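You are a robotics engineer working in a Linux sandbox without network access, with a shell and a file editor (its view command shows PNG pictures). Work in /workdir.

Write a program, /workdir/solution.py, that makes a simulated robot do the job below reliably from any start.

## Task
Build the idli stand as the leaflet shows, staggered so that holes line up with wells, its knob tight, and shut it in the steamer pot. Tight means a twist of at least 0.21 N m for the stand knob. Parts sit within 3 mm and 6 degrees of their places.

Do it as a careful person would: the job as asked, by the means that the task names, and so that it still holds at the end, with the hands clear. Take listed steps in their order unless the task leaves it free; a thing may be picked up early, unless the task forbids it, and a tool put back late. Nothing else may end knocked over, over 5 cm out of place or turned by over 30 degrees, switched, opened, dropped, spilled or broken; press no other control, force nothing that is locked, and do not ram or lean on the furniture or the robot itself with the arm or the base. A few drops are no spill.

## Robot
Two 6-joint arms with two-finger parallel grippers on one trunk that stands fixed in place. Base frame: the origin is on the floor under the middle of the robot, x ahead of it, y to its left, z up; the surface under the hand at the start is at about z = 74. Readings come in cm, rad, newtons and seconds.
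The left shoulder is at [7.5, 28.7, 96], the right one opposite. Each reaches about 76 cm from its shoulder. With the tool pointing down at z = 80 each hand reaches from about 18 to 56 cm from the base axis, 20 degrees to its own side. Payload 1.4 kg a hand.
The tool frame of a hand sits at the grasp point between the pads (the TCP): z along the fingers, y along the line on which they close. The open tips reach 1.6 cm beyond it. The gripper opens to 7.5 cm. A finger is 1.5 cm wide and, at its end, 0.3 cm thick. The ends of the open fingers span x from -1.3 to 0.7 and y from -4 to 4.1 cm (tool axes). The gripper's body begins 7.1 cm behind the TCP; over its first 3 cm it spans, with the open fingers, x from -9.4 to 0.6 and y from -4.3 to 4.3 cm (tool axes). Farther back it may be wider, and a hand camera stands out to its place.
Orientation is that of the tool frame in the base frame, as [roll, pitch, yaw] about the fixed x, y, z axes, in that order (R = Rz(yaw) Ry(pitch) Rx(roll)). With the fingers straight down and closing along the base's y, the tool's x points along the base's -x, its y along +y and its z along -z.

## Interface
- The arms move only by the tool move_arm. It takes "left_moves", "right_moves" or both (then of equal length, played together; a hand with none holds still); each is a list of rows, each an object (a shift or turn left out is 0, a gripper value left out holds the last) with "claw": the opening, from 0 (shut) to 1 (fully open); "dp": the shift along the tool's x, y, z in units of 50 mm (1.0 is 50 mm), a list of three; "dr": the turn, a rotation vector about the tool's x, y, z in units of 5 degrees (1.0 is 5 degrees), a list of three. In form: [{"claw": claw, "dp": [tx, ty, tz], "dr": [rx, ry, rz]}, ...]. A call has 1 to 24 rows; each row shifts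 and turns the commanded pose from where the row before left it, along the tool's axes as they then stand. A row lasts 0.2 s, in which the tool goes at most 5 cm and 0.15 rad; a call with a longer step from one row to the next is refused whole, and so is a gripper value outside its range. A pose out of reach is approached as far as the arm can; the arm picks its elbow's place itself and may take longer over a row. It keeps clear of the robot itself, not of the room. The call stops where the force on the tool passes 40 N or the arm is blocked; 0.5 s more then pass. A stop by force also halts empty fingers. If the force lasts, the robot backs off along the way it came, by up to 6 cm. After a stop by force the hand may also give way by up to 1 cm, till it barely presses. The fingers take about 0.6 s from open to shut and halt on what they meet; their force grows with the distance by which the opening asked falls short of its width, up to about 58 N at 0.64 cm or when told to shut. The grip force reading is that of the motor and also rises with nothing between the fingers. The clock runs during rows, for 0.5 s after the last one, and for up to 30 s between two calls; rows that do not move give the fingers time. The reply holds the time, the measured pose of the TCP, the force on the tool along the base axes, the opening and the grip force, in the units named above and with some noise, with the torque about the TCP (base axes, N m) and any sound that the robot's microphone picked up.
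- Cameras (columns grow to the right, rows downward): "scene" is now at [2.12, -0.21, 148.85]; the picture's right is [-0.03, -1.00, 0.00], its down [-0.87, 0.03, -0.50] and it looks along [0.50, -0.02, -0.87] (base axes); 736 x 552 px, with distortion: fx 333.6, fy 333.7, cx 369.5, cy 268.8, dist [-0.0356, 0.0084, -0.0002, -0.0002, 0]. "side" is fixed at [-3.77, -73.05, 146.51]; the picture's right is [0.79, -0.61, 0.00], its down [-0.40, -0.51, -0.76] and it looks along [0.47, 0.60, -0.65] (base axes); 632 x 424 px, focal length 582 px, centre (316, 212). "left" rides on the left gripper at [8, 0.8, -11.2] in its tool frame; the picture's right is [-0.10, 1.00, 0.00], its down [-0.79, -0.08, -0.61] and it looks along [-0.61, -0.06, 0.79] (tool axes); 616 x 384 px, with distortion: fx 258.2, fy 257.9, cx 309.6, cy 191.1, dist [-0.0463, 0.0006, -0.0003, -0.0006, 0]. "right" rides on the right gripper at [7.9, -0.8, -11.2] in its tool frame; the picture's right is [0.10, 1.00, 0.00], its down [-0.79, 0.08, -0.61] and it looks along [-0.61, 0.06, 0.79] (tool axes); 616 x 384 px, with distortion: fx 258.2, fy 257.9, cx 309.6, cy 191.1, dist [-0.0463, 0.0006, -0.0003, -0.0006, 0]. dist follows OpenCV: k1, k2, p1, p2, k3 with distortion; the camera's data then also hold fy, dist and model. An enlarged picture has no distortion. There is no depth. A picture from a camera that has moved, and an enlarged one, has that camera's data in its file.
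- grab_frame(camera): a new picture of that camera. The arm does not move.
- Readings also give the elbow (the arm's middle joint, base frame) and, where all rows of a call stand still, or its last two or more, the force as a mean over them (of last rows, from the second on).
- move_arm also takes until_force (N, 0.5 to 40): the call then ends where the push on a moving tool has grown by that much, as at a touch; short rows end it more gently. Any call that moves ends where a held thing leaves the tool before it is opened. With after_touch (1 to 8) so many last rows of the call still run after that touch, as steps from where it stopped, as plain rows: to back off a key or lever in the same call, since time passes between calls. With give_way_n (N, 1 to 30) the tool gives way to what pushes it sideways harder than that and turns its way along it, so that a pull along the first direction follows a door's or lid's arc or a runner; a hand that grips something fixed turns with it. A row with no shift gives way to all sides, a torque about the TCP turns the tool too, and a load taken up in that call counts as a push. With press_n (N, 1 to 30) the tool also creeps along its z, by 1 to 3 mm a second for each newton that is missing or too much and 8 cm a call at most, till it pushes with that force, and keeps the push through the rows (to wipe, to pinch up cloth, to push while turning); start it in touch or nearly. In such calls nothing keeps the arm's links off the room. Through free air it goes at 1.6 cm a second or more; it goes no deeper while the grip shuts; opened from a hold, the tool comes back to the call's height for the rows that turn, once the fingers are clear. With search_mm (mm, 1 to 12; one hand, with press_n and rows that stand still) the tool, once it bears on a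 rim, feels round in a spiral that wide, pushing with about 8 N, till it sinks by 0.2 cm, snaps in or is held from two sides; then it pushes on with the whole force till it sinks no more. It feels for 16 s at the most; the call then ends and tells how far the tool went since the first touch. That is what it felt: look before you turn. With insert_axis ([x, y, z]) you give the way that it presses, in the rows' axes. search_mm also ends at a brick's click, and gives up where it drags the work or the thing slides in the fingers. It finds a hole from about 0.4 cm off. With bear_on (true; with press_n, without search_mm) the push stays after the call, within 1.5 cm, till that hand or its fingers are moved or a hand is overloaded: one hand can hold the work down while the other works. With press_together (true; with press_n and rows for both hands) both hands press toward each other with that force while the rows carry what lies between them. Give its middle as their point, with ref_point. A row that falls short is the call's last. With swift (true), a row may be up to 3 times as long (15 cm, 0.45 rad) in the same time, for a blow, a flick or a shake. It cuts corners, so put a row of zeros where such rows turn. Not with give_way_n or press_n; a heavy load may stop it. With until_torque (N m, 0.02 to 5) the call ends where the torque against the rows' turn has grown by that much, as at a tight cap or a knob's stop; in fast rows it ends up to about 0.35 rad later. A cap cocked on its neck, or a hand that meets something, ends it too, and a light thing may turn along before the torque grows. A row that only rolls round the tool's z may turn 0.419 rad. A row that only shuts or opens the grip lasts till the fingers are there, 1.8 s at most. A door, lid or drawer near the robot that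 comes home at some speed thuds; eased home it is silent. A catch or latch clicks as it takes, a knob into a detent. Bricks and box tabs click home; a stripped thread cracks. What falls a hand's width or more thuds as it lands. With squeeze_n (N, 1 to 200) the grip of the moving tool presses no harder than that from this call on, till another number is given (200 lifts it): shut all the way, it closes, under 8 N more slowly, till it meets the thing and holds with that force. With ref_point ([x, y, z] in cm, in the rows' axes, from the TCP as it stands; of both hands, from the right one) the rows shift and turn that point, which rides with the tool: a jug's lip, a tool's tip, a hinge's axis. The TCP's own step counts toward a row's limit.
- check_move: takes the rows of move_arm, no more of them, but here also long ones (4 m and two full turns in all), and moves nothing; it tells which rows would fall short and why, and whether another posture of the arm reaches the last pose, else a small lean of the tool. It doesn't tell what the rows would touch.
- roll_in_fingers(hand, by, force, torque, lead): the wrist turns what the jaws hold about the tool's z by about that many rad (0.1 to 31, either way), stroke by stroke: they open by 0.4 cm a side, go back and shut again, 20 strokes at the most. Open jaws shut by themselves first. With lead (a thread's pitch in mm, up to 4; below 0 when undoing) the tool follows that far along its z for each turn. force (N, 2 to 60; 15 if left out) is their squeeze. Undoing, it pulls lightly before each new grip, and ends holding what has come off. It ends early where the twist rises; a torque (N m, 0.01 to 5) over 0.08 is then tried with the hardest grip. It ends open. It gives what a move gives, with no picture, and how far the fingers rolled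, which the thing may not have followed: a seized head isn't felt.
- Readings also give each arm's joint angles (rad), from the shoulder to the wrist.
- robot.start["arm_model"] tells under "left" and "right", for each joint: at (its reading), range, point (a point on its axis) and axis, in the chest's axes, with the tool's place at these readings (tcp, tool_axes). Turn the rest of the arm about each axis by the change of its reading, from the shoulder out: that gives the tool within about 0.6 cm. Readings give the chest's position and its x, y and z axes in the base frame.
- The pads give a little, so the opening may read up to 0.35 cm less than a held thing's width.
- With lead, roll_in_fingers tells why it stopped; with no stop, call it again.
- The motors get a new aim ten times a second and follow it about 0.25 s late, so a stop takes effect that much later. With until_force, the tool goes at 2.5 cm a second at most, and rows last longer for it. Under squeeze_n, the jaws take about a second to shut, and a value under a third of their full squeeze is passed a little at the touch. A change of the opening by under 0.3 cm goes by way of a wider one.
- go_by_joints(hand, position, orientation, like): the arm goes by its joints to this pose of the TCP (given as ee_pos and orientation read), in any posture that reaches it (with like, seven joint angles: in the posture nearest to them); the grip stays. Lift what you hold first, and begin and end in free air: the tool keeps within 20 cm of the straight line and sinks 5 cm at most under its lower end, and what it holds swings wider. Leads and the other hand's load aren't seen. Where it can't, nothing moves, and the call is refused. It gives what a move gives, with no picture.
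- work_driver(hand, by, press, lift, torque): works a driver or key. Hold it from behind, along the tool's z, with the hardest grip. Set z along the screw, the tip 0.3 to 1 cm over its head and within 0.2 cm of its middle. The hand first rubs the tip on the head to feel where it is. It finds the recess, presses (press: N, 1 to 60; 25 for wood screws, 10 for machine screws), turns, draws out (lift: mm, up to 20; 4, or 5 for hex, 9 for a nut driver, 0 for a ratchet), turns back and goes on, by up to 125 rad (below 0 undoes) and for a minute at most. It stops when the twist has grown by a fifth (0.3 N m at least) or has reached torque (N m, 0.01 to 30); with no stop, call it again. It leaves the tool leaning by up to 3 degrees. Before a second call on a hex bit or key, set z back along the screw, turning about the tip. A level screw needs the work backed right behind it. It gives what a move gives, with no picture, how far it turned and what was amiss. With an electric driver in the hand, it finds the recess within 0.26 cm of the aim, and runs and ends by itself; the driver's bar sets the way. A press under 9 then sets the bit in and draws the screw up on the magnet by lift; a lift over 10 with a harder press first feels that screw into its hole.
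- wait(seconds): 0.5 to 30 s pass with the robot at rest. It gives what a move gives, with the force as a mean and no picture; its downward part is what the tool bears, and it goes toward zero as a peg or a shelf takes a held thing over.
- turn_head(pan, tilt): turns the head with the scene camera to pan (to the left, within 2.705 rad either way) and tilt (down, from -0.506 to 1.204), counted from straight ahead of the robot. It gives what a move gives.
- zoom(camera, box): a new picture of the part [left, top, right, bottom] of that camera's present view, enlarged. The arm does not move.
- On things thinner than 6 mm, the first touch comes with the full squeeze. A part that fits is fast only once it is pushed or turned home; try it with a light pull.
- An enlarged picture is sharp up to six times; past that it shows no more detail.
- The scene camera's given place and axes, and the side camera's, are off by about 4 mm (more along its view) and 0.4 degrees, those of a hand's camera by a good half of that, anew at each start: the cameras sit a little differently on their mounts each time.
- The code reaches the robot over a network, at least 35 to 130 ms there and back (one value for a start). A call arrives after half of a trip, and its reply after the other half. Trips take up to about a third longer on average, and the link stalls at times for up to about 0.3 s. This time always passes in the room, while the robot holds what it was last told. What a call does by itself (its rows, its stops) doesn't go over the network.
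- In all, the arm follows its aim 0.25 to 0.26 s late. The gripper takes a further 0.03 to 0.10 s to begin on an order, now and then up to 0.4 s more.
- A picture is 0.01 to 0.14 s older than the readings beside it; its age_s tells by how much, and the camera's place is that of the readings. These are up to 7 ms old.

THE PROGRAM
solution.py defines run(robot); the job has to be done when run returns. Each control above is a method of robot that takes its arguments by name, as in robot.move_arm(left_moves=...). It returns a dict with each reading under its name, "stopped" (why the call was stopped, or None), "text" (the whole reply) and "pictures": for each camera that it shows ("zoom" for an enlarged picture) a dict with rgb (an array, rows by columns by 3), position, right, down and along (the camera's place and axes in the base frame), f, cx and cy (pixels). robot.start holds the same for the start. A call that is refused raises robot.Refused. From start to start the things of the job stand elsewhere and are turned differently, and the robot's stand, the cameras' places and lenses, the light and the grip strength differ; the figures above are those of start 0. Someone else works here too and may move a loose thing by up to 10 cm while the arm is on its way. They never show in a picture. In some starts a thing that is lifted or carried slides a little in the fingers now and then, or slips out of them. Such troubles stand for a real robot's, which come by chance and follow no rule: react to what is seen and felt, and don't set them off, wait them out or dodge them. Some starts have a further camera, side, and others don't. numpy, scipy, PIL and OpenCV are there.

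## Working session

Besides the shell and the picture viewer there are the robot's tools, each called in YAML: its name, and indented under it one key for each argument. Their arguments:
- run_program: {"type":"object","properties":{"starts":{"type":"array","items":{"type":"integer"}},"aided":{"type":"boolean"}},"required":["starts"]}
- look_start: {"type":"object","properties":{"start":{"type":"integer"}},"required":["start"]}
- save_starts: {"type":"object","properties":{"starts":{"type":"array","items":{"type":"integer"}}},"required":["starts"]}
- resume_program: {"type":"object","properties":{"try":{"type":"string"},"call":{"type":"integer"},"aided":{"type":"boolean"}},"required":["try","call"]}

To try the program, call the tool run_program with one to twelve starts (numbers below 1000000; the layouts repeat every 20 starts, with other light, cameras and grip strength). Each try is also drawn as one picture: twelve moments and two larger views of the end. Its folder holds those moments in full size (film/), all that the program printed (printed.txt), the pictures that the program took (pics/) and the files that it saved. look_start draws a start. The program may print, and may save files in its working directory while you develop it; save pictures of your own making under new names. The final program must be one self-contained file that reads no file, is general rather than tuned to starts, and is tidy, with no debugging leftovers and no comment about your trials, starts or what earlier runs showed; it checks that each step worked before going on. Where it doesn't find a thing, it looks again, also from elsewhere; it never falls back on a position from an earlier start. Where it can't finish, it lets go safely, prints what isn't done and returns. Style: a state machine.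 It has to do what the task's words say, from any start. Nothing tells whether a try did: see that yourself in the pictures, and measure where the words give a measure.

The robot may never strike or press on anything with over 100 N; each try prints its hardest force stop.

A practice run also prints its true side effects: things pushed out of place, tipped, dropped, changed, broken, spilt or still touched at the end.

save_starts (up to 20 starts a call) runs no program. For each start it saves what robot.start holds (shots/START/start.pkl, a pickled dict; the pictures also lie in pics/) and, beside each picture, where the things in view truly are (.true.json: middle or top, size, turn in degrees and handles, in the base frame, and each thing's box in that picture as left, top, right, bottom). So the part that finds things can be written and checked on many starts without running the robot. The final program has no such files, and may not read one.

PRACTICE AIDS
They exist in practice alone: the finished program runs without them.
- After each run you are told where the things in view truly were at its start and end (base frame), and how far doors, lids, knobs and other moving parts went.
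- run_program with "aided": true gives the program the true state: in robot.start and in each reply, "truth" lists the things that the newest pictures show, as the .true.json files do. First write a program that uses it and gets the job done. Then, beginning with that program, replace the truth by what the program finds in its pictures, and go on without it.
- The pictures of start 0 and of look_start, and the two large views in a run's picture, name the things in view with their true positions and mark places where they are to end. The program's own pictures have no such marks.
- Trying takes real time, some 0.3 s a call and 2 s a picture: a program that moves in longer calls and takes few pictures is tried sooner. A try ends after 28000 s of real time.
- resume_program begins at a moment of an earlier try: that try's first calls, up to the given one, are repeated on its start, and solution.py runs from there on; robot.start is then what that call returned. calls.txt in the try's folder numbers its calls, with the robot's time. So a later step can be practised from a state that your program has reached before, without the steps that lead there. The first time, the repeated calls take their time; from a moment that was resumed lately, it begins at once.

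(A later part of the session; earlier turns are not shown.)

```bash
cd /workdir && cat src/f_scene.py
```

```text
# ---------------------------------------------------------------- the scene

def spacer_at(view, guess, sigma):
    """A spacer near a guess, known by a ring that is brighter than its bore and than the ground, or None."""
    pose, share = SPACER.outline.fit(view, guess, sigma, 0.5)
    contrast = sum(view.darkness(pose.p + 1.97 * UP, radius, 0.58) for radius in (0.2, 1.1))
    return Thing(SPACER, pose) if share > 0.48 and share + contrast > 1.12 else None


def lying_spacer_at(view, guess, sigma):
    """A spacer on its side near a guess, known by its outline and the bright stripe along it, or None.

    The outline may catch on the shadow, so the stripe tells where its axis lies.
    """
    pose, share = LYING_SPACER.outline.fit(view, guess, sigma, 1.6)
    eye = pose.local(view.pose.p)
    slant, offsets = np.arctan2(eye[1], eye[2]), np.linspace(-1.1, 1.1, 23)

    def across(places):
        return np.mean([view.grey(pose.apply([x, 0, 0] + np.outer(offsets, rot_x(-slant)[:, 1]))) for x in places], 0)

    greys, beyond = across(np.linspace(-0.7, 0.7, 7)), across([-1.4, 1.4])
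    peak = 4 + np.argmax(greys[4:-4])
    ground = max(greys[max(peak - 7, 0):peak].min(), greys[peak:peak + 8].min(), beyond[peak])
    shift = offsets[peak] + 0.78 * np.sin(slant / 2)
    found = share > 0.38 and greys[peak] > max(160, 1.45 * ground)
    return Thing(LYING_SPACER, pose.shifted(shift * pose.R[:, 1])) if found else None


def knob_likeness(view, guess, sigma):
    """How much a thing near a guess has the knob's outline, dark rim and colourless gloss; and its pose."""
    pose, share = KNOB.outline.fit(view, guess, sigma, 0.5)
    _, pixels, normals = KNOB.outline.in_picture(view, pose)
    outward = normals * np.sign(((pixels - pixels.mean(0)) * normals).sum(1))[:, None] * view.scale(pose.p)
    rim, ground = (view.sample((pixels + step * outward)[None])[0].mean(1) + 1 for step in (-0.25, 0.3))
    top = view.sample(view.project(np.vstack([pose.p + ring(r, 3.1) for r in (0.3, 0.6, 0.9)]))[None])[0] + 1
    rim, gloss = np.median(rim), np.percentile(top.mean(1), 90)
    dark, glossy = 1 - rim / max(gloss, np.percentile(ground, 80)), 1 - rim / gloss
    return share + dark + glossy / 2 - np.ptp(top.mean(0)) / top.mean() - max(rim - 75, 0) / 100, pose


class Scene:
    """What the head's camera finds on the table while the arms are out of its way.

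    Before the camera has been levelled, heights are left loose.
    """

    def __init__(self, head, back=None):
        self.back, self.eye = back or 75.0, head.lens.pose.p
        self.sigma = deviations(0.4, 0.015, 0.002) if back else deviations(1.0, 1.0, 0.02)
        self.pot = self.lid = self.stand = self.top_plate = self.top_knob = self.knob = None
        self.plates, self.spacers, self.handles = [], [], []
        self.tiers, self.top_spacer = 0, False
        self.gather(head, [(np.array([41, y, TABLE + 1]), radius)
                           for y, radius in [(0, 100), (-38, 25), (-4, 25), (30, 25)]])
        self.overviews = self.chart.views[:1]

    def gather(self, camera, balls):
        """Adds what is still missing from a camera's pictures of some balls, each a middle and a radius."""
        self.camera, self.views = camera, []
        self.chart = Chart([camera.look(*ball) for ball in balls])
        if not self.pot:
            self.find_pot()
        self.find_plates()
        if not self.stand:
            self.find_stand()
        if not self.lid:
            self.find_lid()
        self.find_spacers(spacer_at, self.small_leads([0.77, 0.39], 1.9, 0, 0.5, 8))
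        if not (self.knob or self.top_knob):
            self.find_knob()
        self.find_spacers(lying_spacer_at, self.small_leads([0.8, 0.95, 1.1], 0.9, 0.76, 0.28, 16))

    def close(self, point, radius):
        """An enlarged picture of a ball about a point; one that is at hand will do."""
        for view in self.views:
            if view.border(view.project(point)) > radius * view.scale(point):
                return view
        self.views.append(self.camera.look(point, radius))
        return self.views[-1]

    def candidates(self, radii, heights, least, most):
        """The middles of level rings that show at any of the heights, the clearest first.

        Those that are hidden by a thing that has been found, or stand where it does, are passed
        over; only a plate may be in the pot.
        """
        shrink, apart = (1, 2) if min(radii) < 1 else (2, 2 + max(radii) / 3)
        peaks = [(score, foot + height * UP) for height in heights
                 for score, foot in self.chart.peaks(self.chart.rings(radii, height, shrink), height, least, apart)
                 if PLATFORM_FRONT < foot[0] < self.back and abs(foot[1]) < 70]

        def in_the_open(middle):
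            others = [thing for thing in self.things if middle[2] < TABLE + 12 or thing.kind not in (POT, POT_HANDLE)]
            return not Room(others, self.back).hides(middle + 0.1 * UP, self.chart.eye) and all(
                flat(middle - thing.p) > (1.8 if thing.kind is STAND else max(thing.kind.radius - 2, 1.5))
                for thing in others)

        middles = [middle for _, middle in sorted(peaks, key=lambda peak: -peak[0])[:80]]
        return itertools.islice(filter(in_the_open, middles), most)

    def find_pot(self):
        for middle in self.candidates([8.72, 9.07], [15.44], 0.3, 3):
            view = self.close(middle, 12.5)
            pose, share = POT.outline.fit(view, Pose(middle - 15.44 * UP), self.sigma, 0.6)
            cover = self.lid_at(Pose(middle + (LID_SEAT - 15.44) * UP))
            if cover or share > 0.45:
                self.pot, self.lid = Thing(POT, pose), cover or self.lid
                self.find_handles()
                return

    def find_handles(self):
        """Looks for the dark bar of the nearer handle; where none shows, one is assumed all round."""
        view = self.close(self.pot.p + POT_RIM * UP, 11.5)
        angles = bearing(view.pose.p - self.pot.p) + np.arange(-90, 90, 3) * DEG
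        bar = np.array([[0, y, 0] for y in np.linspace(-1.5, 1.5, 7)])

        def contrast(angle):
            on, inside, outside = (view.grey(Pose(self.pot.p + 12.9 * UP, rot_z(angle)).apply(bar + [radius, 0, 0]))
                                   for radius in (11.5, 10.3, 12.7))
            return np.mean(1 - (on + 5) / (np.minimum(inside, outside) + 5))

        best = max(angles, key=contrast)
        turns = [0, np.pi] if contrast(best) > 0.25 else np.arange(12) * np.pi / 6
        self.handles = [Thing(POT_HANDLE, Pose(self.pot.p + 9.8 * heading(best + turn + side)))
                        for turn in turns for side in (-0.2, 0.2)]

    def lid_at(self, guess, sigma=deviations(0.4, 0.3, 0.04)):
        view = self.close(guess.apply(3 * UP), 11)
        pose, share = LID.outline.fit(view, guess, np.maximum(self.sigma, sigma), 0.8)
        return Thing(LID, pose) if share > 0.5 and view.darkness(pose.apply(7.0 * UP), 1.0, 3.0) > 0.37 else None

    def find_lid(self):
        for middle in self.candidates([9.05], [0.9], 0.35, 4):
            self.lid = self.lid_at(Pose(middle - 0.9 * UP))
            if self.lid:
                return

    def plate_at(self, guess):
        pose, share = PLATE.outline.fit(self.close(guess.p, 8.5), guess, deviations(1, 1, 0.03, 0.1), 0.6)
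        return Thing(PLATE, pose) if share > 0.55 else None

    def find_plates(self):
        heights = np.r_[TRAY_FLOOR + WELL_DEPTH, plate_height(np.arange(TIERS) + 1)] + 0.1
        for middle in self.candidates([7.55], heights, 0.5, 8):
            self.plates += filter(None, [self.plate_at(Pose(middle - 0.1 * UP))])

    def leaning_rims(self, rim, places, most):
        """The likeliest poses of an arc that leans, by an angle at most, on something near any of the places."""
        leads, known = [], [thing.p for thing in self.plates + self.stack]
        for place in places:
            view = max(self.chart.views[1:], key=lambda view: view.border(view.project(place)))
            outline = Outline(0.25, [rim], turns=leaning(rim[0], most, self.eye - place))
            leads.append(outline.fit(view, Pose(place), deviations(5, 0.8, 0.15), 4.8))
        for pose, _ in sorted(leads, key=lambda lead: -lead[1])[:20]:
            sight = (pose.p - self.eye) / np.linalg.norm(pose.p - self.eye)
            if pose.lean < most and all(np.linalg.norm(np.cross(sight, pose.p - point)) > 1.0 for point in known):
                known.append(pose.p)
                yield pose

    def find_fallen(self):
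        """Looks for the lid askew on the pot, and for a missing lid or plate that leans on something."""
        table = [np.array([x, y, TABLE]) for x in np.arange(23, self.back - 3, 8) for y in range(-60, 45, 8)]
        aloft = [place + (POT_RIM - 2.5) * UP for place in table if not self.pot or flat(place - self.pot.p) < 10]
        for places, most in ((aloft, 25 * DEG), (table, 70 * DEG)):
            if not self.lid:
                leads = self.leaning_rims((9.05, 0.8, 0, 0, 130), places, most)
                self.lid = next(filter(None, (self.lid_at(lead, deviations(1, 1, 0.1)) for lead in leads)), None)
        if self.covered and not self.pot:
            self.pot = Thing(POT, Pose(np.r_[self.lid.p[:2], TABLE]))
            self.find_handles()
        if not self.covered and len(self.plates) + self.tiers < TIERS:
            leads = self.leaning_rims((7.6, 0.1, 0, 0, 180), table, 70 * DEG)
            self.plates += itertools.islice(filter(None, map(self.plate_at, leads)), 1)

    def find_stand(self):
        """Finds the stand by its foot or by its top plate, and what else is on its rod."""
        for middle in self.candidates([5.41], [0.33], 0.6, 2):
            pose, share = STAND.outline.fit(self.close(middle + 7 * UP, 10), Pose(middle - 0.33 * UP), self.sigma, 0.6)
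            if share > 0.6:
                self.stand = Thing(STAND, pose)
                break
        level = [plate for plate in self.plates if plate.pose.lean < 12 * DEG]
        highest = max(level, key=lambda plate: plate.p[2], default=None)
        if not self.stand and highest and highest.p[2] > TABLE + plate_height(1) - 1:
            self.plates.remove(highest)
            floor = TABLE + POT_FLOOR * bool(self.pot and flat(highest.p - self.pot.p) < 3)
            self.tiers = int(np.clip(round((highest.p[2] - floor - plate_height(0)) / TIER), 1, TIERS))
            sight = highest.p - self.chart.eye
            middle = highest.p + sight * (floor + plate_height(self.tiers) - highest.p[2]) / sight[2]
            self.top_plate, self.stand = highest, Thing(STAND, Pose([middle[0], middle[1], floor]))
        if not self.stand:
            return
        seat = self.stand.p + (COLLAR_TOP + self.tiers * TIER) * UP
        view = self.close(seat + 2 * UP, 4)
        if self.tiers < TIERS:
            sleeve, bare = (outline.fit(view, Pose(seat), deviations(0.05, 0.03, 0.002), 0.1)[1]
                            for outline in (THREADED_SPACER, BARE_SEAT))
            self.top_spacer = sleeve > bare
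        else:
            likeness, pose = knob_likeness(view, Pose(seat + THREAD_LENGTH / 2 * UP), deviations(0.05, 0.4, 0.002))
            self.top_knob = Thing(KNOB, pose) if likeness > 1.15 else None

    def small_leads(self, radii, height, origin, least, most):
        """For each place where a small part may be, a close view, a guess of its pose and the guess's deviations."""
        for middle in self.candidates(radii, [height], least, most):
            guess = Pose(np.r_[middle[:2], TABLE + TRAY_FLOOR / 2 + origin])
            yield self.close(middle, 3.5), guess, deviations(0.5, 0.02, 0.002, 0.1)

    def vacant(self, pose):
        return all(flat(pose.p - thing.p) > (2.4 if thing.kind is STAND else 1.3) for thing in self.things)

    def find_spacers(self, test, leads):
        found = (spacer for spacer in itertools.starmap(test, leads) if spacer and self.vacant(spacer.pose))
        for spacer in itertools.islice(found, max(TIERS - self.tiers - self.top_spacer - len(self.spacers), 0)):
            self.spacers.append(spacer)

    def find_knob(self):
        best = 1.38
        for likeness, pose in itertools.starmap(knob_likeness, self.small_leads([1.45], 2.9, 0, 0.4, 8)):
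            if likeness > best and self.vacant(pose):
                best, self.knob = likeness, Thing(KNOB, pose)
            if best > 1.65:
                return

    @property
    def things(self):
        single = [self.pot, self.lid, self.stand, self.top_plate, self.top_knob, self.knob]
        return [thing for thing in single if thing] + self.plates + self.spacers + self.handles

    @property
    def covered(self):
        return bool(self.lid and self.lid.p[2] > TABLE + POT_RIM - 3.5)

    @property
    def potted(self):
        return bool(self.stand and self.pot and flat(self.stand.p - self.pot.p) < 3)

    @property
    def small_parts(self):
        return self.spacers + ([self.knob] if self.knob else [])

    @property
    def lacks_small_parts(self):
        return len(self.spacers) + self.tiers + self.top_spacer < TIERS or not (self.knob or self.top_knob)

    @property
    def free_plates(self):
        """The loose plates that lie under no other."""
        def under(plate, other):
            between = (plate.p + other.p) / 2
            return flat(plate.p - other.p) < 2 * PLATE_RADIUS and other.pose.local(between)[2] < plate.pose.local(between)[2]

        others = [thing for thing in self.things if thing.kind is PLATE]
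        return [plate for plate in self.plates if not any(under(plate, other) for other in others)]

    @property
    def stack(self):
        """The stand and what is on it."""
        return [thing for thing in (self.stand, self.top_plate, self.top_knob) if thing]

    @property
    def built_stand(self):
        return Thing(BUILT_STAND, Pose(self.stand.p + KNOB_SEAT * UP, rot_z(self.top_plate.pose.yaw)))

    def room(self, without=(), added=()):
        return Room([thing for thing in self.things if thing not in without] + list(added), self.back)

    def levelling(self):
        """The correction of the head's pose that lays the plates, the stand and the pot level at their heights."""
        marks = [(plate, TABLE + TRAY_FLOOR + WELL_DEPTH, 0.06, 0.3 * DEG) for plate in self.plates]
        marks += [(self.stand, TABLE, 0.12, 1.0), (self.pot, TABLE, 0.08, 1.0)]

        def correction(x):
            return Pose(self.eye + x[2] * UP, from_rotvec([x[0], x[1], 0])) @ Pose(-self.eye)

        def misfit(x):
            poses = [correction(x) @ thing.pose for thing, _, _, _ in marks]
            return np.concatenate([x[:2] / (0.5 * DEG)] + [
                np.r_[(pose.p[2] - height) / noise, pose.R[:2, 2] / wobble]
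                for pose, (_, height, noise, wobble) in zip(poses, marks)])

        return correction(least_squares(misfit, np.zeros(3), loss="soft_l1").x)

    def handy_spots(self, thing, others, arms, sliding=False):
        """Where on the bare table a thing would be out of the way, in sight and in reach, the best first.

        For sliding, the straight way there has to be bare as well.
        """
        kind, small = thing.kind, thing.kind.small
        footprint = kind.hull[kind.hull[:, 2].argmin()]
        seeds = [one.p + ring(one.kind.radius + 2.5, 0, 36) for one in (self.stand, self.lid, thing) if one]
        bare = np.any([Chart([view]).bare_table(seeds) for view in self.overviews], axis=0)
        places = Chart.CORNER + (2 * np.moveaxis(np.indices(bare.shape), 0, -1) + 0.5) * Chart.CELL
        if not small:
            bare |= flat(places - thing.p[:2]) < kind.radius + 2
        _, flaws, stats, _ = cv2.connectedComponentsWithStats((~bare).astype(np.uint8))
        bare |= stats[flaws, cv2.CC_STAT_AREA] * (2 * Chart.CELL) ** 2 < (2 if small else 10)
        bare &= (places[..., 0] < self.back) & (places[..., 0] > PLATFORM_FRONT)
        space = cv2.distanceTransform(bare.astype(np.uint8), cv2.DIST_L2, 5)[::5, ::5] * 2 * Chart.CELL
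        roomy = space > flat(footprint) + (1.5 if small else 0.2)
        spots, space = np.c_[places[::5, ::5][roomy], np.full(roomy.sum(), TABLE - footprint[2])], space[roomy]

        def spread(kind):
            return PLATE_RADIUS if kind is STAND else kind.radius

        moved = flat(spots - thing.p)
        reaches = np.array([flat(spots - arm.base) for arm in arms])
        beyond = (reaches.max(0) if kind is STAND else reaches.min(0)) - (43 if kind is BUILT_STAND else 52)
        cost = (0.1 * moved + np.maximum(28 - spots[:, 0], 0) + 0.5 * np.maximum(beyond, 0)
                + np.maximum(flat(footprint) + 2.5 - space, 0))
        for other in others:
            gap = flat(spots - other.p) - spread(kind) - spread(other.kind)
            wish = 5.0 if small or other.kind.small else 2.5
            cost += np.where(gap < 1.0, np.inf, 2 * np.maximum(wish - gap, 0))
        if small and self.stand:
            tower = Room([Thing(PLATE, Pose(self.stand.p + ROD_TOP * UP))], self.back)
            cost += [10 * tower.hides(spot, self.eye) for spot in spots]
        if sliding and np.isfinite(cost).any():
            free = cKDTree(spots[np.isfinite(cost)])
            for share in (0.25, 0.5, 0.75):
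                cost[free.query(thing.p + share * (spots - thing.p))[0] > 0.9] = np.inf
        cost[moved < (10 if kind is LID and self.lacks_small_parts else 3)] = np.inf
        return [spots[k] for k in np.argsort(cost)[:30:4] if cost[k] < np.inf]
```

```bash
cd /workdir && cat src/g_job.py | head -380
```

```text
# ---------------------------------------------------------------- the job

PRESS = 24.0  # N on the knob, so that the stand's foot holds on the table
FREE_TWIST, TIGHT_TWIST, MOST_TWIST = 0.22, 0.37, 0.47  # N m as read, of which the joints' friction takes about 0.11
MOST_SETBACKS, MOST_PICKS = 7, 40
AIMS = np.array([[-0.06, 0, 0], [-0.35, 0, 0], [0.25, 0, 0], [-0.1, 0.25, 0], [-0.1, -0.25, 0]])  # beside the rod
NEAR_RIM = {STAND: Outline(0.08, [(5.41, 0.33, 0, 0, 70), (5.51, 0, 0, 0, 70)]),
            PLATE: Outline(0.08, [(7.554, 0.1, 0.09, 0, 60)]),
            POT: Outline(0.1, [(8.895, 15.44, 0.174, 0, 60), (8.895, 15.44, -0.174, 0, 60)])}


class Job:
    """The state machine. Each state is a method that does one step and returns the next state.

    begin -> calibrate -> look -> decide -> pick -> a delivery -> look ...
    The deliveries are thread, restagger, draw_near, put_in_pot, cover and set_aside. With the knob on
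    the rod, decide leads to reach_knob -> screw ... -> tighten; with nothing to take, to search; with
    the pot shut, to finish.
    A Trouble in any state leads to recover, and from there to look or to give_up.
    """

    def __init__(self, robot):
        self.robot, self.head = robot, Head(robot)
        self.arms = [Arm(robot, side) for side in ("left", "right")]
        self.uncalibrated = list(self.arms)
        self.scene = self.back = None
        self.plan = self.delivery = self.taken = self.stagger = self.stroke = None
        self.tight = self.potted = self.lid_moved = self.searched = False
        self.setbacks = self.picks = self.drawings = self.pressings = self.centrings = 0
        self.turns, self.lead = 0.0, np.array([0.12, 0.0, 0.0])
        self.dice = np.random.default_rng(0)

    # Getting ready.

    def begin(self):
        """Clears the head's view, levels its camera and finds how far back the work surface is free."""
        for arm in self.arms:
            self.park(arm)
        self.robot.turn_head(pan=-0.05 + (0, 0.2, -0.2)[self.setbacks % 3], tilt=1.05)
        self.head, self.uncalibrated = Head(self.robot), list(self.arms)
        self.head.look()
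        scene = Scene(self.head)
        if len(scene.plates) < 3 or not scene.stand or not scene.pot:
            raise Trouble("the plates, the stand and the pot are not all to be seen")
        self.head.correct(scene.levelling())
        self.back = max([plate.p[0] + 9 for plate in scene.plates] + [scene.pot.p[0] + 12])
        self.scene = Scene(self.head, self.back)
        return self.calibrate

    def calibrate(self):
        """Finds an arm's errors from where its camera sees the plates' holes in several postures."""
        arm, sightings = self.uncalibrated[0], []
        marks = np.vstack([plate.pose.apply(HOLES) for plate in self.scene.plates])
        for pose, middle in calibration_views(arm, self.scene):
            self.travel(arm, pose)
            view = arm.look(middle, 12)
            pivot = Pose(view.pose.p)
            moved, used = fit_spots(view, view.dark_spots(middle), pivot, pivot.local(marks),
                                    deviations(2, 2, 0.1, 0.1), 0.22 * view.focal[0], np.arange(-4, 5) * 2.5 * DEG)
            if used.sum() >= 18:
                sightings.append((arm.reading, pivot @ moved.inverse() @ view.pose))
                arm.calibrate(sightings)
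        self.park(arm)
        if len(sightings) < 4 or (arm.calibrate(sightings) < 4).sum() < 4:
            raise Trouble(f"the {arm.side} hand's camera doesn't agree with the head's")
        self.uncalibrated.remove(arm)
        return self.calibrate if self.uncalibrated else self.look

    # Finding out what is next.

    def look(self):
        for arm in self.arms:
            self.park(arm)
        before, self.scene = self.scene, Scene(self.head, self.back)
        # The table's first picture is kept, since a load hides some of it and the stack is mirrored in it.
        self.scene.overviews = before.overviews[:1] + self.scene.overviews
        if not self.carrier:
            self.scene.find_fallen()
        return self.decide

    def decide(self):
        scene = self.scene
        if self.carrier:
            return self.delivery if self.setbacks < 3 else self.set_aside
        if scene.covered and self.potted and scene.lid.pose.lean < 1.2 * DEG:
            return self.finish
        if scene.top_knob and not self.tight:
            far = min(flat(scene.stand.p - arm.base) for arm in self.arms) > 47.5 and self.drawings < 2
            return self.pick if far and self.prepare(*self.drawing()) else self.reach_knob
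        if scene.lacks_small_parts and not self.tight and not self.searched:
            return self.pick if scene.lid and not self.lid_moved and self.prepare(*self.clearing(scene.lid)) else self.search
        return self.pick if any(self.prepare(*errand) for errand in self.errands()) else self.search

    def prepare(self, things, goal, delivery):
        self.plan, self.delivery = self.choose_grasp(things, goal), delivery
        return bool(self.plan)

    def errands(self):
        """What to take next, where to and how; after that, what would make way for it."""
        scene = self.scene
        if scene.covered:
            yield ([scene.lid], self.lid_goal(), self.cover) if self.potted else self.clearing(scene.lid)
        elif not scene.stand or not scene.pot:
            return
        elif self.tight and scene.top_plate:
            off_centre = flat(scene.stand.p - scene.pot.p)
            self.potted = off_centre < (0.18 if self.centrings < 3 else 0.3 if self.centrings < 5 else 1.2)
            if not self.potted:
                yield [scene.built_stand], self.pot_goal(), self.put_in_pot
                if scene.top_knob and not scene.potted and self.drawings < 4:
                    yield self.drawing()
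            elif scene.lid:
                yield [scene.lid], self.lid_goal(), self.cover
                yield self.clearing(scene.lid)
        elif self.stagger_error() > 3 * DEG:
            yield [scene.top_plate], self.stagger_goal(), self.restagger
        else:
            self.stagger = None
            yield from (self.clearing(part) for part in scene.spacers if part.kind is LYING_SPACER)
            yield from self.plate_errands() if scene.top_spacer else self.small_errands()

    def plate_errands(self):
        """A plate that leans on something or crowds the stand goes first."""
        scene, goal = self.scene, self.rod_goal(PLATE)
        yield from (self.clearing(part) for part in scene.small_parts if self.shaded(part, scene.tiers + 1))
        close = [plate for plate in scene.plates if flat(plate.p - scene.stand.p) < 2 * PLATE_RADIUS + 0.5]
        yield [plate for plate in scene.free_plates if plate.pose.lean > 7 * DEG], goal, self.thread
        if len(close) < 2:
            yield [plate for plate in scene.free_plates if plate in close or not close], goal, self.thread
        if scene.plates:
            yield self.clearing(scene.stand)
        yield scene.free_plates, goal, self.thread

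    def small_errands(self):
        """A spacer that the plates would hide goes first."""
        scene = self.scene
        kind = SPACER if scene.tiers < TIERS else KNOB
        goal, wanted = self.rod_goal(kind), scene.spacers if kind is SPACER else scene.small_parts
        parts = [part for part in wanted if part.kind is kind and not (
            scene.lid and flat(part.p - scene.lid.p) < LID.radius + kind.radius + 0.3)]
        yield [part for part in parts if self.shaded(part, TIERS)], goal, self.thread
        yield parts, goal, self.thread
        yield from (self.clearing(part) for part in parts)
        if any(flat(part.p - scene.stand.p) < 14 for part in wanted):
            yield self.clearing(scene.stand)
        if scene.lid and not self.lid_moved:
            yield self.clearing(scene.lid)

    def clearing(self, thing):
        return [thing], self.aside_goal(thing), self.set_aside

    def drawing(self):
        return [self.scene.top_knob], self.near_goal(), self.draw_near

    def stagger_error(self):
        """How far the plate last put on is turned from its place; 0 where the stand has been moved since."""
        if not self.stagger:
            return 0.0
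        top = self.scene.top_plate
        if not top or np.linalg.norm(top.p - self.stagger.p) > 1.5:
            return 0.0
        return abs(wrap(top.pose.yaw - self.stagger.yaw, PLATE_PERIOD))

    def shaded(self, part, tiers):
        """Whether a small part would be out of sight or hard to take with so many plates on the stand."""
        if flat(part.p - self.scene.stand.p) > 24:
            return False
        room = self.scene.room([part], [Thing(PLATE, Pose(self.scene.stand.p + plate_height(tiers) * UP))])
        return any(room.hides(point, self.scene.eye) for point in part.p + ring(1.2, 1.0, 4)) or not any(
            cost < 3 for cost, _, _ in grasps(part, self.arms, room))

    def search(self):
        """Looks over the table with the hands' cameras for what the head doesn't see."""
        scene, known, self.searched = self.scene, len(self.scene.things), True
        for arm in self.arms[::-1]:
            for pose in lookouts(arm, scene.room()):
                self.travel(arm, pose)
                ahead = np.r_[(pose.p + 10 * (pose.R[:, 2] - pose.R[:, 0]))[:2], TABLE]
                scene.gather(arm, [(ahead, 100)] + [(ahead + side * pose.R[:, 1], 13) for side in (-13, 13)])
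                if len(scene.things) > known:
                    self.park(arm)
                    return self.decide
            self.park(arm)
        self.setbacks += 2
        raise Trouble("the next part can't be found or reached")

    # Where things go.

    def rim_marks(self, thing):
        return thing.pose.apply(NEAR_RIM[thing.kind].seen_from(thing.pose.local(self.scene.eye))[0][::4])

    def rod_goal(self, kind):
        scene = self.scene
        if not scene.stand:
            return Goal(scene.room(), [], 0)
        room, rod_top = scene.room([scene.stand]), scene.stand.p[2] + ROD_TOP
        seat = scene.stand.p + (COLLAR_TOP + scene.tiers * TIER) * UP
        if kind is SPACER:
            return Goal(room, [seat], rod_top + 2.2 - seat[2], rod_top=rod_top)
        if kind is KNOB:
            return Goal(room, [seat + THREAD_LENGTH * UP], rod_top + 1.6 - seat[2], twist=-60 * DEG)
        crowded = any(flat(thing.p - seat) < PLATE_RADIUS + thing.kind.radius + 0.5
                      for thing in scene.things if thing not in scene.stack + scene.small_parts + scene.plates)
        seat = seat + SPACER_HEIGHT * UP
        over = np.r_[seat[:2], rod_top + WELL_DEPTH + 2.2]
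        yaws = scene.top_plate and scene.top_plate.pose.yaw + STAGGER + PLATE_PERIOD * np.arange(3)
        marks = np.vstack([over + ring(5.5, 0, 16), self.rim_marks(scene.top_plate or scene.stand)])
        return Goal(room, [] if crowded else [seat], over[2] - seat[2], yaws, rod_top, marks=marks, eye=scene.eye)

    def stagger_goal(self):
        top = self.scene.top_plate
        yaw = top.pose.yaw + wrap(self.stagger.yaw - top.pose.yaw, PLATE_PERIOD)
        return Goal(self.scene.room(self.scene.stack), [top.p], 0.5, [yaw])

    def near_goal(self):
        """Places to which the stand can slide, handy for the arm that serves the pot."""
        scene = self.scene
        others = [thing for thing in scene.things if thing not in scene.stack]
        arm = min(self.arms, key=lambda arm: flat((scene.pot or scene.stand).p - arm.base))
        spots = scene.handy_spots(scene.built_stand, others, [arm], sliding=True)
        return Goal(scene.room(scene.stack), [np.r_[spot[:2], scene.top_knob.p[2]] for spot in spots], HOVER)

    def pot_goal(self):
        pot = self.scene.pot
        if not pot:
            return Goal(self.scene.room(), [], 0)
        point, rise = pot.p + (POT_FLOOR + KNOB_SEAT) * UP, POT_RIM - POT_FLOOR + 2.2
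        marks = np.vstack([point + ring(5.5, z - HUB_HEIGHT) for z in (0, rise)] + [self.rim_marks(pot)])
        return Goal(self.scene.room(self.scene.stack), [point], rise, marks=marks, eye=self.scene.eye)

    def lid_goal(self):
        pot = self.scene.pot
        if not pot:
            return Goal(self.scene.room(), [], 0)
        point, rise = pot.p + LID_SEAT * UP, 6.0
        marks = np.vstack([point + ring(9.0, rise, 16), self.rim_marks(pot)])
        return Goal(self.scene.room([self.scene.lid] + self.scene.stack), [point], rise, marks=marks, eye=self.scene.eye)

    def aside_goal(self, thing, or_back=False):
        """Bare places on the table, the handiest first; a plate only goes back to where it lay."""
        scene, kind = self.scene, thing.kind
        own = scene.stack if kind in (STAND, BUILT_STAND) else [thing]
        others = [other for other in scene.things if other not in own]
        spots = [] if kind is PLATE else scene.handy_spots(thing, others, self.arms)
        vacant = all(flat(other.p - thing.p) > other.kind.radius + kind.radius - 1.5 for other in others)
        if or_back and (vacant or self.setbacks > MOST_SETBACKS):
            spots.append(thing.p)
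        return Goal(scene.room(own), spots, HOVER)

    # Taking things.

    def choose_grasp(self, things, goal):
        """The thing, arm, grasp and way there that suit both the taking and the goal best, or None."""
        scene, options, placings = self.scene, [], {}
        for thing in things if goal.points else []:
            own = scene.stack if thing.kind is BUILT_STAND or thing in scene.stack else [thing]
            rod_top = scene.stand.p[2] + ROD_TOP if thing is scene.top_plate else 0.0
            options += [(cost + self.dice.uniform(0, self.setbacks), thing, arm, grasp)
                        for cost, arm, grasp in grasps(thing, self.arms, scene.room(own), rod_top)]
        ranked = []
        for cost, thing, arm, grasp in sorted(options, key=lambda option: option[0]):
            load = Thing(thing.kind, grasp.inverse() @ thing.pose)
            key = (arm, round(load.pose.R[0, 2], 2)) if goal.yaws is None else len(ranked)
            if key not in placings:
                placings[key] = goal.best(arm, load)[0]
            ranked.append((cost + placings[key], thing, arm, grasp, load))
        for cost, thing, arm, grasp, load in sorted(ranked, key=lambda option: option[0])[:20]:
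            if cost < np.inf:
                hover, over = hovering(thing, grasp), goal.best(arm, load)[1]
                path = scene.room().route(arm, arm.goal, hover, hand_balls(thing.kind.opening))
                onward = flat(over.p - thing.p) < 1.5 or self.haul(arm, load, thing, hover, over @ load.pose.inverse())
                if path and onward and arm.allows(path + [grasp]):
                    return thing, arm, grasp, path
        return None

    def pick(self):
        thing, arm, grasp, path = self.plan
        kind = thing.kind
        self.picks += 1
        arm.trim = np.zeros(6)
        arm.follow(path, kind.opening)
        arm.settle(0.3, 1)
        seen = self.sight(arm, thing)
        grasp = grasp.shifted(seen.apply(kind.grip * UP) - thing.pose.apply(kind.grip * UP))
        arm.way_out = grasp.p[2] + HOVER + kind.radius * np.sin(seen.lean)
        if thing is self.scene.top_plate:
            arm.way_out = max(arm.way_out, self.scene.stand.p[2] + ROD_TOP + 2)
        arm.sink(grasp, (1.0, 0), seen.R[:, 2])
        arm.settle(0.15, 2)
        self.close_on(arm, kind, kind.squeeze)
        arm.load, self.taken = Thing(kind, arm.pose.inverse() @ seen), Thing(kind, seen)
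        arm.bear(kind.weight + (kind is STAND) * self.scene.tiers * PLATE.weight)
        self.lid_moved |= kind is LID
        uncovers = kind is LID and (self.scene.covered or self.delivery == self.set_aside)
        return self.look if uncovers else self.delivery

    def sight(self, arm, thing):
        """Where a hand's camera sees a thing that should be close before it."""
        kind = thing.kind
        view = arm.look(thing.pose.apply(kind.grip * UP), 9 if kind is PLATE else 3.3)
        sigma = deviations(0.5, 0.3, 0.01, 0.1) if kind is PLATE else deviations(0.3, 0.2, 0.002, 0.1)
        doubt = np.sin(thing.pose.lean) * deviations(1, 1, 0.1)
        pose, share = kind.handle.fit(view, thing.pose, sigma + doubt, 1.2 + doubt[0])
        if share < 0.4:
            raise Trouble(f"the {kind.name} is not where it was")
        return Pose(pose.p, thing.pose.R) if kind is LYING_SPACER else pose  # the fingers will turn that one

    def close_on(self, arm, kind, squeeze):
        arm.grip(0, squeeze_n=squeeze)
        if not max(kind.width - 0.5, 0.15) < arm.opening < kind.width + 0.2:
            raise Trouble(f"the fingers have not closed on the {kind.name}")

    @property
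    def carrier(self):
        return next((arm for arm in self.arms if arm.load), None)

    # Getting about.

    def withdraw(self, arm):
        """Lifts the hand clear, and its load out of the pot; an empty one leans as much more as its reach needs."""
        rise, pot = (arm.way_out or 0.0) - arm.goal.p[2], self.scene and self.scene.pot
        if arm.load and pot and flat(arm.load_pose.p - pot.p) < POT.radius:
            rise = max(rise, pot.p[2] + POT_RIM + 2 - arm.load_pose.apply(arm.load.kind.hull)[:, 2].min())
        if rise > 0.2:
            raised = arm.goal.shifted(rise * UP)
            ends = (raised @ Pose(np.zeros(3), rot_y(-lean * DEG)) for lean in (0, 8, 16, 24))
            arm.slide(next((end for end in ends if arm.load or arm.margin(end) > 0.08), raised), 6 if arm.load else 12)
            if not arm.load and arm.lag[2] > 1.8:
                raise Trouble(f"something hangs on the {arm.side} hand")
        arm.way_out = None

    def haul(self, arm, load, taken, start, end):
        """A way for an arm with a load, which is no longer where it was taken, or None."""
        gone = [thing for thing in self.scene.things if thing.kind is not POT and flat(thing.p - taken.p) < 1]
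        return self.scene.room(gone).route(arm, start, end, hand_balls(load.kind.width),
                                           load.pose.apply(load.kind.hull), 13)

    def route(self, arm, end, opening):
        if arm.load:
            return self.haul(arm, arm.load, self.taken, arm.goal, end)
        room = self.scene.room() if self.scene else Room([], 75.0)
        return room.route(arm, arm.goal, end, hand_balls(opening or arm.opening))

    def travel(self, arm, *ends, opening=None):
        """Goes to the first of some poses to which there is a way."""
        self.withdraw(arm)
        path = next(filter(None, (self.route(arm, end, opening) for end in ends if arm.margin(end) > 0.05)), None)
        if not path:
            raise Trouble(f"there is no way for the {arm.side} arm")
        arm.trim = np.zeros(6)
        arm.follow(path, opening)

    def park(self, arm):
        """Takes an arm out of the head's view; a load stays upright and over the table."""
        if arm.parked:
            return
        side = np.sign(arm.base[1])
        if arm.load:
            tilt = stance(arm, arm.goal)[4]
            height = max(97, TABLE + 12 - (arm.load.pose.apply(arm.load.kind.hull) @ arm.goal.R[2]).min())
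            self.travel(arm, *[pose_at(arm, reach, side * 40 * DEG, height, 0, tilt) for reach in (29, 34, 40, 46, 52)])
        else:
            self.travel(arm, Pose([20, side * 52, 100], hand_axes(side * 50 * DEG, 20 * DEG)))
        if arm.adrift and not arm.load:
            arm.realign()
        arm.parked = True

    def carry(self, arm, goal):
        """Brings the load over its goal; returns the pose in which it is to be let go, or None."""
        _, over, end = goal.best(arm, arm.load)
        if end and flat(arm.load_pose.p - end.p) > 1.5:
            self.travel(arm, arm.tip_for(over))
            arm.settle(0.3, 2)
        if end:
            arm.way_out = arm.tip_for(over).p[2]
        return end

    def bring(self, arm, pose, within=0.07, speed=6.0):
        arm.slide(arm.tip_for(pose), speed)
        arm.settle(within)
```

```bash
cd /workdir && cat src/g_job.py | tail -n +381
```

```text
    def let_go(self, arm, opening):
        with contextlib.suppress(Trouble):
            arm.bear(0.0)
        arm.release(opening)
        self.withdraw(arm)

    # Watching a load.

    def track(self, arm, view):
        """Learns from a picture how the load sits in the fingers; tells whether it was seen."""
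        kind = arm.load.kind
        outline = {LID: LID.outline, BUILT_STAND: PLATE.outline}.get(kind, kind.handle)
        offset = Pose(-HUB_HEIGHT * UP * (kind is BUILT_STAND))

        def fit(sigma):
            pose, share = outline.fit(view, arm.load_pose @ offset, sigma, 1.1)
            return pose @ offset.inverse(), share

        firm = fit(deviations(0.25, 0.15, 0.01 if kind is BUILT_STAND else 0.004, 0.1))
        slid = fit(deviations(0.5, 0.5, 0.15, 0.1))
        pose, share = slid if slid[1] > firm[1] + 0.13 else firm
        if share > 0.3:
            arm.load.pose = arm.pose.inverse() @ pose
        return share > 0.3

    def confirm(self, arm, view, thing):
        """Makes sure by its near rim, as far as the arm leaves it in sight, that a thing has not been moved."""
        in_sight = share_in_sight(arm, arm.pose, hand_balls(arm.opening), self.rim_marks(thing), self.scene.eye)
        pose, share = NEAR_RIM[thing.kind].fit(view, thing.pose, deviations(0.2, 0.01, 0.002), 0.4)
        if in_sight > 0.3 and (share < 0.5 * in_sight or flat(pose.p - thing.p) > 0.4):
            raise Trouble(f"the {'pot' if thing.kind is POT else 'stand'} is not where it was")

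    def find_rod(self, arm):
        """The rod's tip, as the camera sees it that also watches the load over it.

        A hand's camera tells its distance poorly, so that is averaged with where the head saw the stand.
        """
        scene, kind = self.scene, arm.load.kind
        known = scene.stand.p + ROD_TOP * UP
        if kind is PLATE:
            below = scene.top_plate or scene.stand
            view = self.head.look((arm.load_pose.p + below.p) / 2, 13)
            self.confirm(arm, view, below)
            self.track(arm, view)
            return known
        view = arm.look(known - 1.1 * UP, 2.4)
        stand, share = (ROD_IN_HUB if kind is KNOB else ROD).fit(view, scene.stand.pose, deviations(0.5, 0.5, 0.002), 1.0)
        if share < (0.3 if kind is KNOB else 0.4):
            raise Trouble("the stand is not where it was")
        if not self.track(arm, arm.look(arm.load_pose.apply(kind.grip * UP), kind.grip + 1.2)):
            raise Trouble(f"the {kind.name} sits badly in the fingers")
        tip = stand.apply(ROD_TOP * UP)
        sight = (tip - view.pose.p) / np.linalg.norm(tip - view.pose.p)
        return tip + sight * ((known - tip) @ sight) / 2

    def steer(self, arm, pose, within):
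        """Brings the load to a pose over the pot, by what the head sees of both."""
        pot = self.scene.pot
        for _ in range(4):
            view = self.head.look((arm.load_pose.p + pot.p + POT_RIM * UP) / 2, 11 + 0.25 * (pose.p[2] - pot.p[2] - 14))
            if pose.p[2] > pot.p[2] + POT_RIM + 2:
                self.confirm(arm, view, pot)
            self.track(arm, view)
            foot = arm.load.kind.hull[:, 2].min() * UP
            if max(flat(arm.load_pose.apply(point) - pose.apply(point)) for point in (foot, 0 * UP)) < within:
                return
            self.bring(arm, pose, 0.6 * within, 4)

    # The deliveries.

    def thread(self):
        """Lowers a spacer, a plate or the knob onto the rod; where it catches on the tip, it tries beside."""
        arm = self.carrier
        kind, goal = arm.load.kind, self.rod_goal(arm.load.kind)
        end = self.carry(arm, goal)
        if not end:
            return self.set_aside
        self.stagger = Pose(goal.points[0], end.R) if kind is PLATE and self.scene.tiers else None
        ahead = rot_z(bearing(arm.goal.R[:, 1]) - np.pi / 2)
        for offset in AIMS:
            at_tip = self.line_up(arm, end.R, ahead @ offset)
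            if self.slip_on(arm, at_tip):
                break
            arm.bear(kind.weight)
            arm.slide(arm.goal.shifted((arm.way_out - arm.goal.p[2]) * UP), 6)
        else:
            raise Trouble(f"the {kind.name} doesn't go onto the rod")
        if kind is KNOB:
            arm.load, self.turns = None, 0.0
            arm.turn_about(at_tip.p, goal.twist)
        else:
            depth = self.scene.stand.p[2] + ROD_TOP - (goal.best(arm, arm.load)[2] or end).p[2]
            arm.slide(arm.tip_for(at_tip.shifted((0.1 - depth) * UP)), 5)
            if arm.lag[2] < -1.2 or flat(arm.lag) > 0.8:
                raise Trouble(f"the {kind.name} sticks on the rod")
        self.let_go(arm, kind.opening)
        self.setbacks = 0
        return self.look

    def line_up(self, arm, turn, offset):
        """Centres the load over the rod and returns its pose at the tip; the joints have play, so it looks anew."""
        for _ in range(4):
            at_tip = Pose(self.find_rod(arm) + offset, turn)
            if flat(arm.load_pose.p - at_tip.p) < 0.1:
                break
            tip = arm.tip_for(at_tip)
            arm.sink(tip, [arm.way_out - tip.p[2]])
        return at_tip

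    def slip_on(self, arm, at_tip):
        """Lowers the load over the rod's tip in steps too short to slide it off; tells whether it went on."""
        def went(depth):
            offset = arm.load_pose.p - at_tip.p
            return offset[2] < -depth and flat(offset) < 0.6

        arm.sink(arm.tip_for(at_tip), (1.2, 0.55, -0.8))
        if not went(0.35):
            return False
        if arm.load.kind is KNOB:
            arm.bear(-3.0)
            return went(0.72)
        arm.slide(arm.goal.shifted(-0.7 * UP), 4)
        return went(0.9)

    def restagger(self):
        arm = self.carrier
        error = wrap(self.stagger.yaw - arm.load_pose.yaw, PLATE_PERIOD)
        axis, arm.load = arm.load_pose.p, None
        arm.turn_about(axis, error, 4 * DEG)
        self.let_go(arm, PLATE.opening)
        return self.look

    def draw_near(self):
        """Slides the stand over the table by its knob, with a light push that keeps a loose knob on the rod."""
        arm = self.carrier
        end, knob = self.near_goal().best(arm, arm.load)[2], arm.load_pose
        self.drawings += 1
        tip, arm.load = arm.tip_for(Pose(np.r_[(end or knob).p[:2], knob.p[2]], (end or knob).R)), None
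        arm.bear(-2.0)
        arm.slide(tip, 3)
        self.let_go(arm, KNOB.opening)
        return self.look

    def put_in_pot(self):
        """Lowers the stand into the pot; the soft arm shifts as it lets go, so it aims off by the last miss."""
        arm = self.carrier
        end = self.carry(arm, self.pot_goal())
        if not end:
            return self.set_aside
        if arm.load_pose.p[2] > end.p[2] + POT_RIM:
            self.steer(arm, Pose(np.r_[end.p[:2], arm.load_pose.p[2]], end.R), 0.3)
            for height in (12, 6):
                self.bring(arm, end.shifted(height * UP), 0.2)
        else:
            end = Pose(end.p, rot_z(arm.load_pose.yaw))
        end = end.shifted(self.lead + 0.5 * UP)
        self.bring(arm, end, 0.1, 4)
        self.steer(arm, end, 0.08)
        arm.slide(arm.goal.shifted(-0.5 * UP), 1.5)
        self.centrings += 1
        arm.way_out = arm.goal.p[2] + HOVER + 1
        self.let_go(arm, BUILT_STAND.opening)
        self.setbacks = 0
        following = self.look()
        if self.scene.potted:
            self.lead[:2] += 0.8 * np.clip(self.scene.pot.p - self.scene.stand.p, -0.4, 0.4)[:2]
        return following

    def cover(self):
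        """Sets the lid on the pot and works it in under a light push."""
        arm = self.carrier
        end = self.carry(arm, self.lid_goal())
        if not end:
            return self.set_aside
        if arm.load_pose.p[2] < end.p[2] + 3:
            end = Pose(end.p, rot_z(arm.load_pose.yaw))
        self.bring(arm, end.shifted(4.5 * UP), 0.15)
        self.steer(arm, end.shifted(4.5 * UP), 0.3)
        self.bring(arm, end.shifted(1.5 * UP), 0.08, 4)
        self.steer(arm, end.shifted(1.5 * UP), 0.08)
        arm.slide(arm.goal.shifted(-1.5 * UP), 2)
        arm.bear(-1.5)
        middle = arm.goal
        turns = np.linspace(0, 2, 22)
        arm.follow([middle.shifted(0.55 * np.sin(np.pi * turn / 2) * heading(2 * np.pi * turn)) for turn in turns])
        self.let_go(arm, LID.opening)
        self.setbacks = 0
        return self.look

    def set_aside(self):
        arm = self.carrier
        end = self.carry(arm, self.aside_goal(self.taken, or_back=True))
        if not end:
            raise Trouble(f"there is no place for the {arm.load.kind.name}")
        self.bring(arm, end.shifted(0.7 * UP), 0.15)
        arm.slide(arm.goal.shifted(-0.8 * UP), 2)
        self.let_go(arm, arm.load.kind.opening)
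        return self.look

    # The knob.

    def reach_knob(self):
        """Chooses a stroke, brings the open hand down round the knob and grips it."""
        stroke = self.stroke = Stroke.best(self.arms, self.scene)
        if not stroke:
            raise Trouble("no hand can turn the knob")
        arm = stroke.arm
        self.travel(arm, stroke.grasp(0.5).shifted(HOVER * UP), opening=stroke.OPENING)
        arm.settle(0.3, 1)
        seen = self.sight(arm, stroke.plate)
        stroke.plate.pose = Pose(seen.p, rot_z(seen.yaw))
        arm.way_out = arm.goal.p[2]
        arm.slide(stroke.grasp(0.5), 5)
        self.take_knob()
        return self.screw

    def take_knob(self):
        """Swings the open hand back round the knob and grips; tells how far the top plate has turned since."""
        stroke = self.stroke
        arm, plate = stroke.arm, stroke.plate
        back = wrap(bearing(stroke.grasp().R[:, 1]) - bearing(arm.goal.R[:, 1]) - 2.5) + 2.5
        arm.turn_about(plate.p, back)
        seen = self.sight(arm, plate)
        if flat(seen.p - plate.p) > 1.1:
            raise Trouble("the stand is not where it was")
        turned, plate.pose = wrap(seen.yaw - plate.pose.yaw, PLATE_PERIOD), Pose(plate.p, rot_z(seen.yaw))
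        arm.goal = stroke.grasp()
        arm.settle(0.25, 2)
        self.close_on(arm, KNOB, KNOB.squeeze)
        return abs(turned)

    def screw(self):
        """Turns the knob down by one stroke; once it is seated, the stand turns with it."""
        stroke = self.stroke
        arm = stroke.arm
        arm.weight = -3.0
        arm.turn_about(stroke.plate.p, -stroke.angle, until_torque=0.5)
        blocked = arm.stopped
        self.turns += stroke.angle / (2 * np.pi)
        arm.release(stroke.OPENING)
        return self.tighten if self.take_knob() > 20 * DEG or blocked or self.turns > 7.5 else self.screw

    def tighten(self):
        """Presses the stand onto the table, so that it can't turn along, and twists the knob tight."""
        stroke = self.stroke
        arm, enough = stroke.arm, TIGHT_TWIST - 0.02 * min(self.pressings, 2)
        self.close_on(arm, KNOB, BUILT_STAND.squeeze)
        arm.bear(-min(PRESS + 3 * self.pressings, arm.most_press(arm.goal), 30))
        twists = np.zeros(0)
        for _ in range(int(min(stroke.angle, 100 * DEG) / (8 * DEG))):
            arm.turn_about(stroke.plate.p, -8 * DEG, 4 * DEG)
            twists = np.append(twists, arm.torque[2])
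            if twists[-1] > MOST_TWIST or (twists > enough).sum() > 2 or flat(arm.lag) > 1.5:
                break
        self.tight = twists[-1] > MOST_TWIST or (twists > enough).sum() > 1
        arm.bear(0.0)
        arm.release(stroke.OPENING)
        if self.tight:
            self.withdraw(arm)
            self.setbacks = 0
            return self.look
        self.setbacks += 1
        if self.setbacks > MOST_SETBACKS:
            raise Trouble("the knob doesn't get tight")
        self.take_knob()
        if twists.max() < FREE_TWIST:
            self.turns = min(self.turns, 6.0)
            return self.screw
        self.pressings += 1
        return self.tighten

    # Endings.

    def recover(self, trouble):
        """Frees the hands from where they are, keeping hold of a load, and looks again."""
        print(f"Looking again: {trouble}.")
        self.setbacks += 1
        for arm in self.arms:
            if not arm.load and not arm.parked:
                with contextlib.suppress(Trouble, self.robot.Refused):
                    self.let_go(arm, np.clip(arm.opening + 1.5, KNOB.opening, FULL_OPENING))
        if self.setbacks > MOST_SETBACKS:
            return self.give_up
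        return self.begin if self.uncalibrated else self.look

    def give_up(self):
        with contextlib.suppress(Trouble, self.robot.Refused):
            if self.carrier:
                self.set_aside()
        for arm in self.arms:
            with contextlib.suppress(Trouble, self.robot.Refused):
                self.park(arm)
        steps = [("stacking the spacers and plates", self.tight or self.scene and self.scene.tiers == TIERS),
                 ("tightening the knob", self.tight), ("setting the stand in the pot", self.potted),
                 ("shutting the pot", False), ("putting down what a hand holds", not self.carrier)]
        print("Not done: " + ", ".join(step for step, done in steps if not done) + ".")

    def finish(self):
        print("The stand is built, its knob is tight and it is shut in the pot.")


def run(robot):
    job = Job(robot)
    state = job.begin
    while state:
        try:
            state = job.give_up() if job.picks > MOST_PICKS else state()
        except (Trouble, robot.Refused) as trouble:
            state = job.recover(trouble)
```

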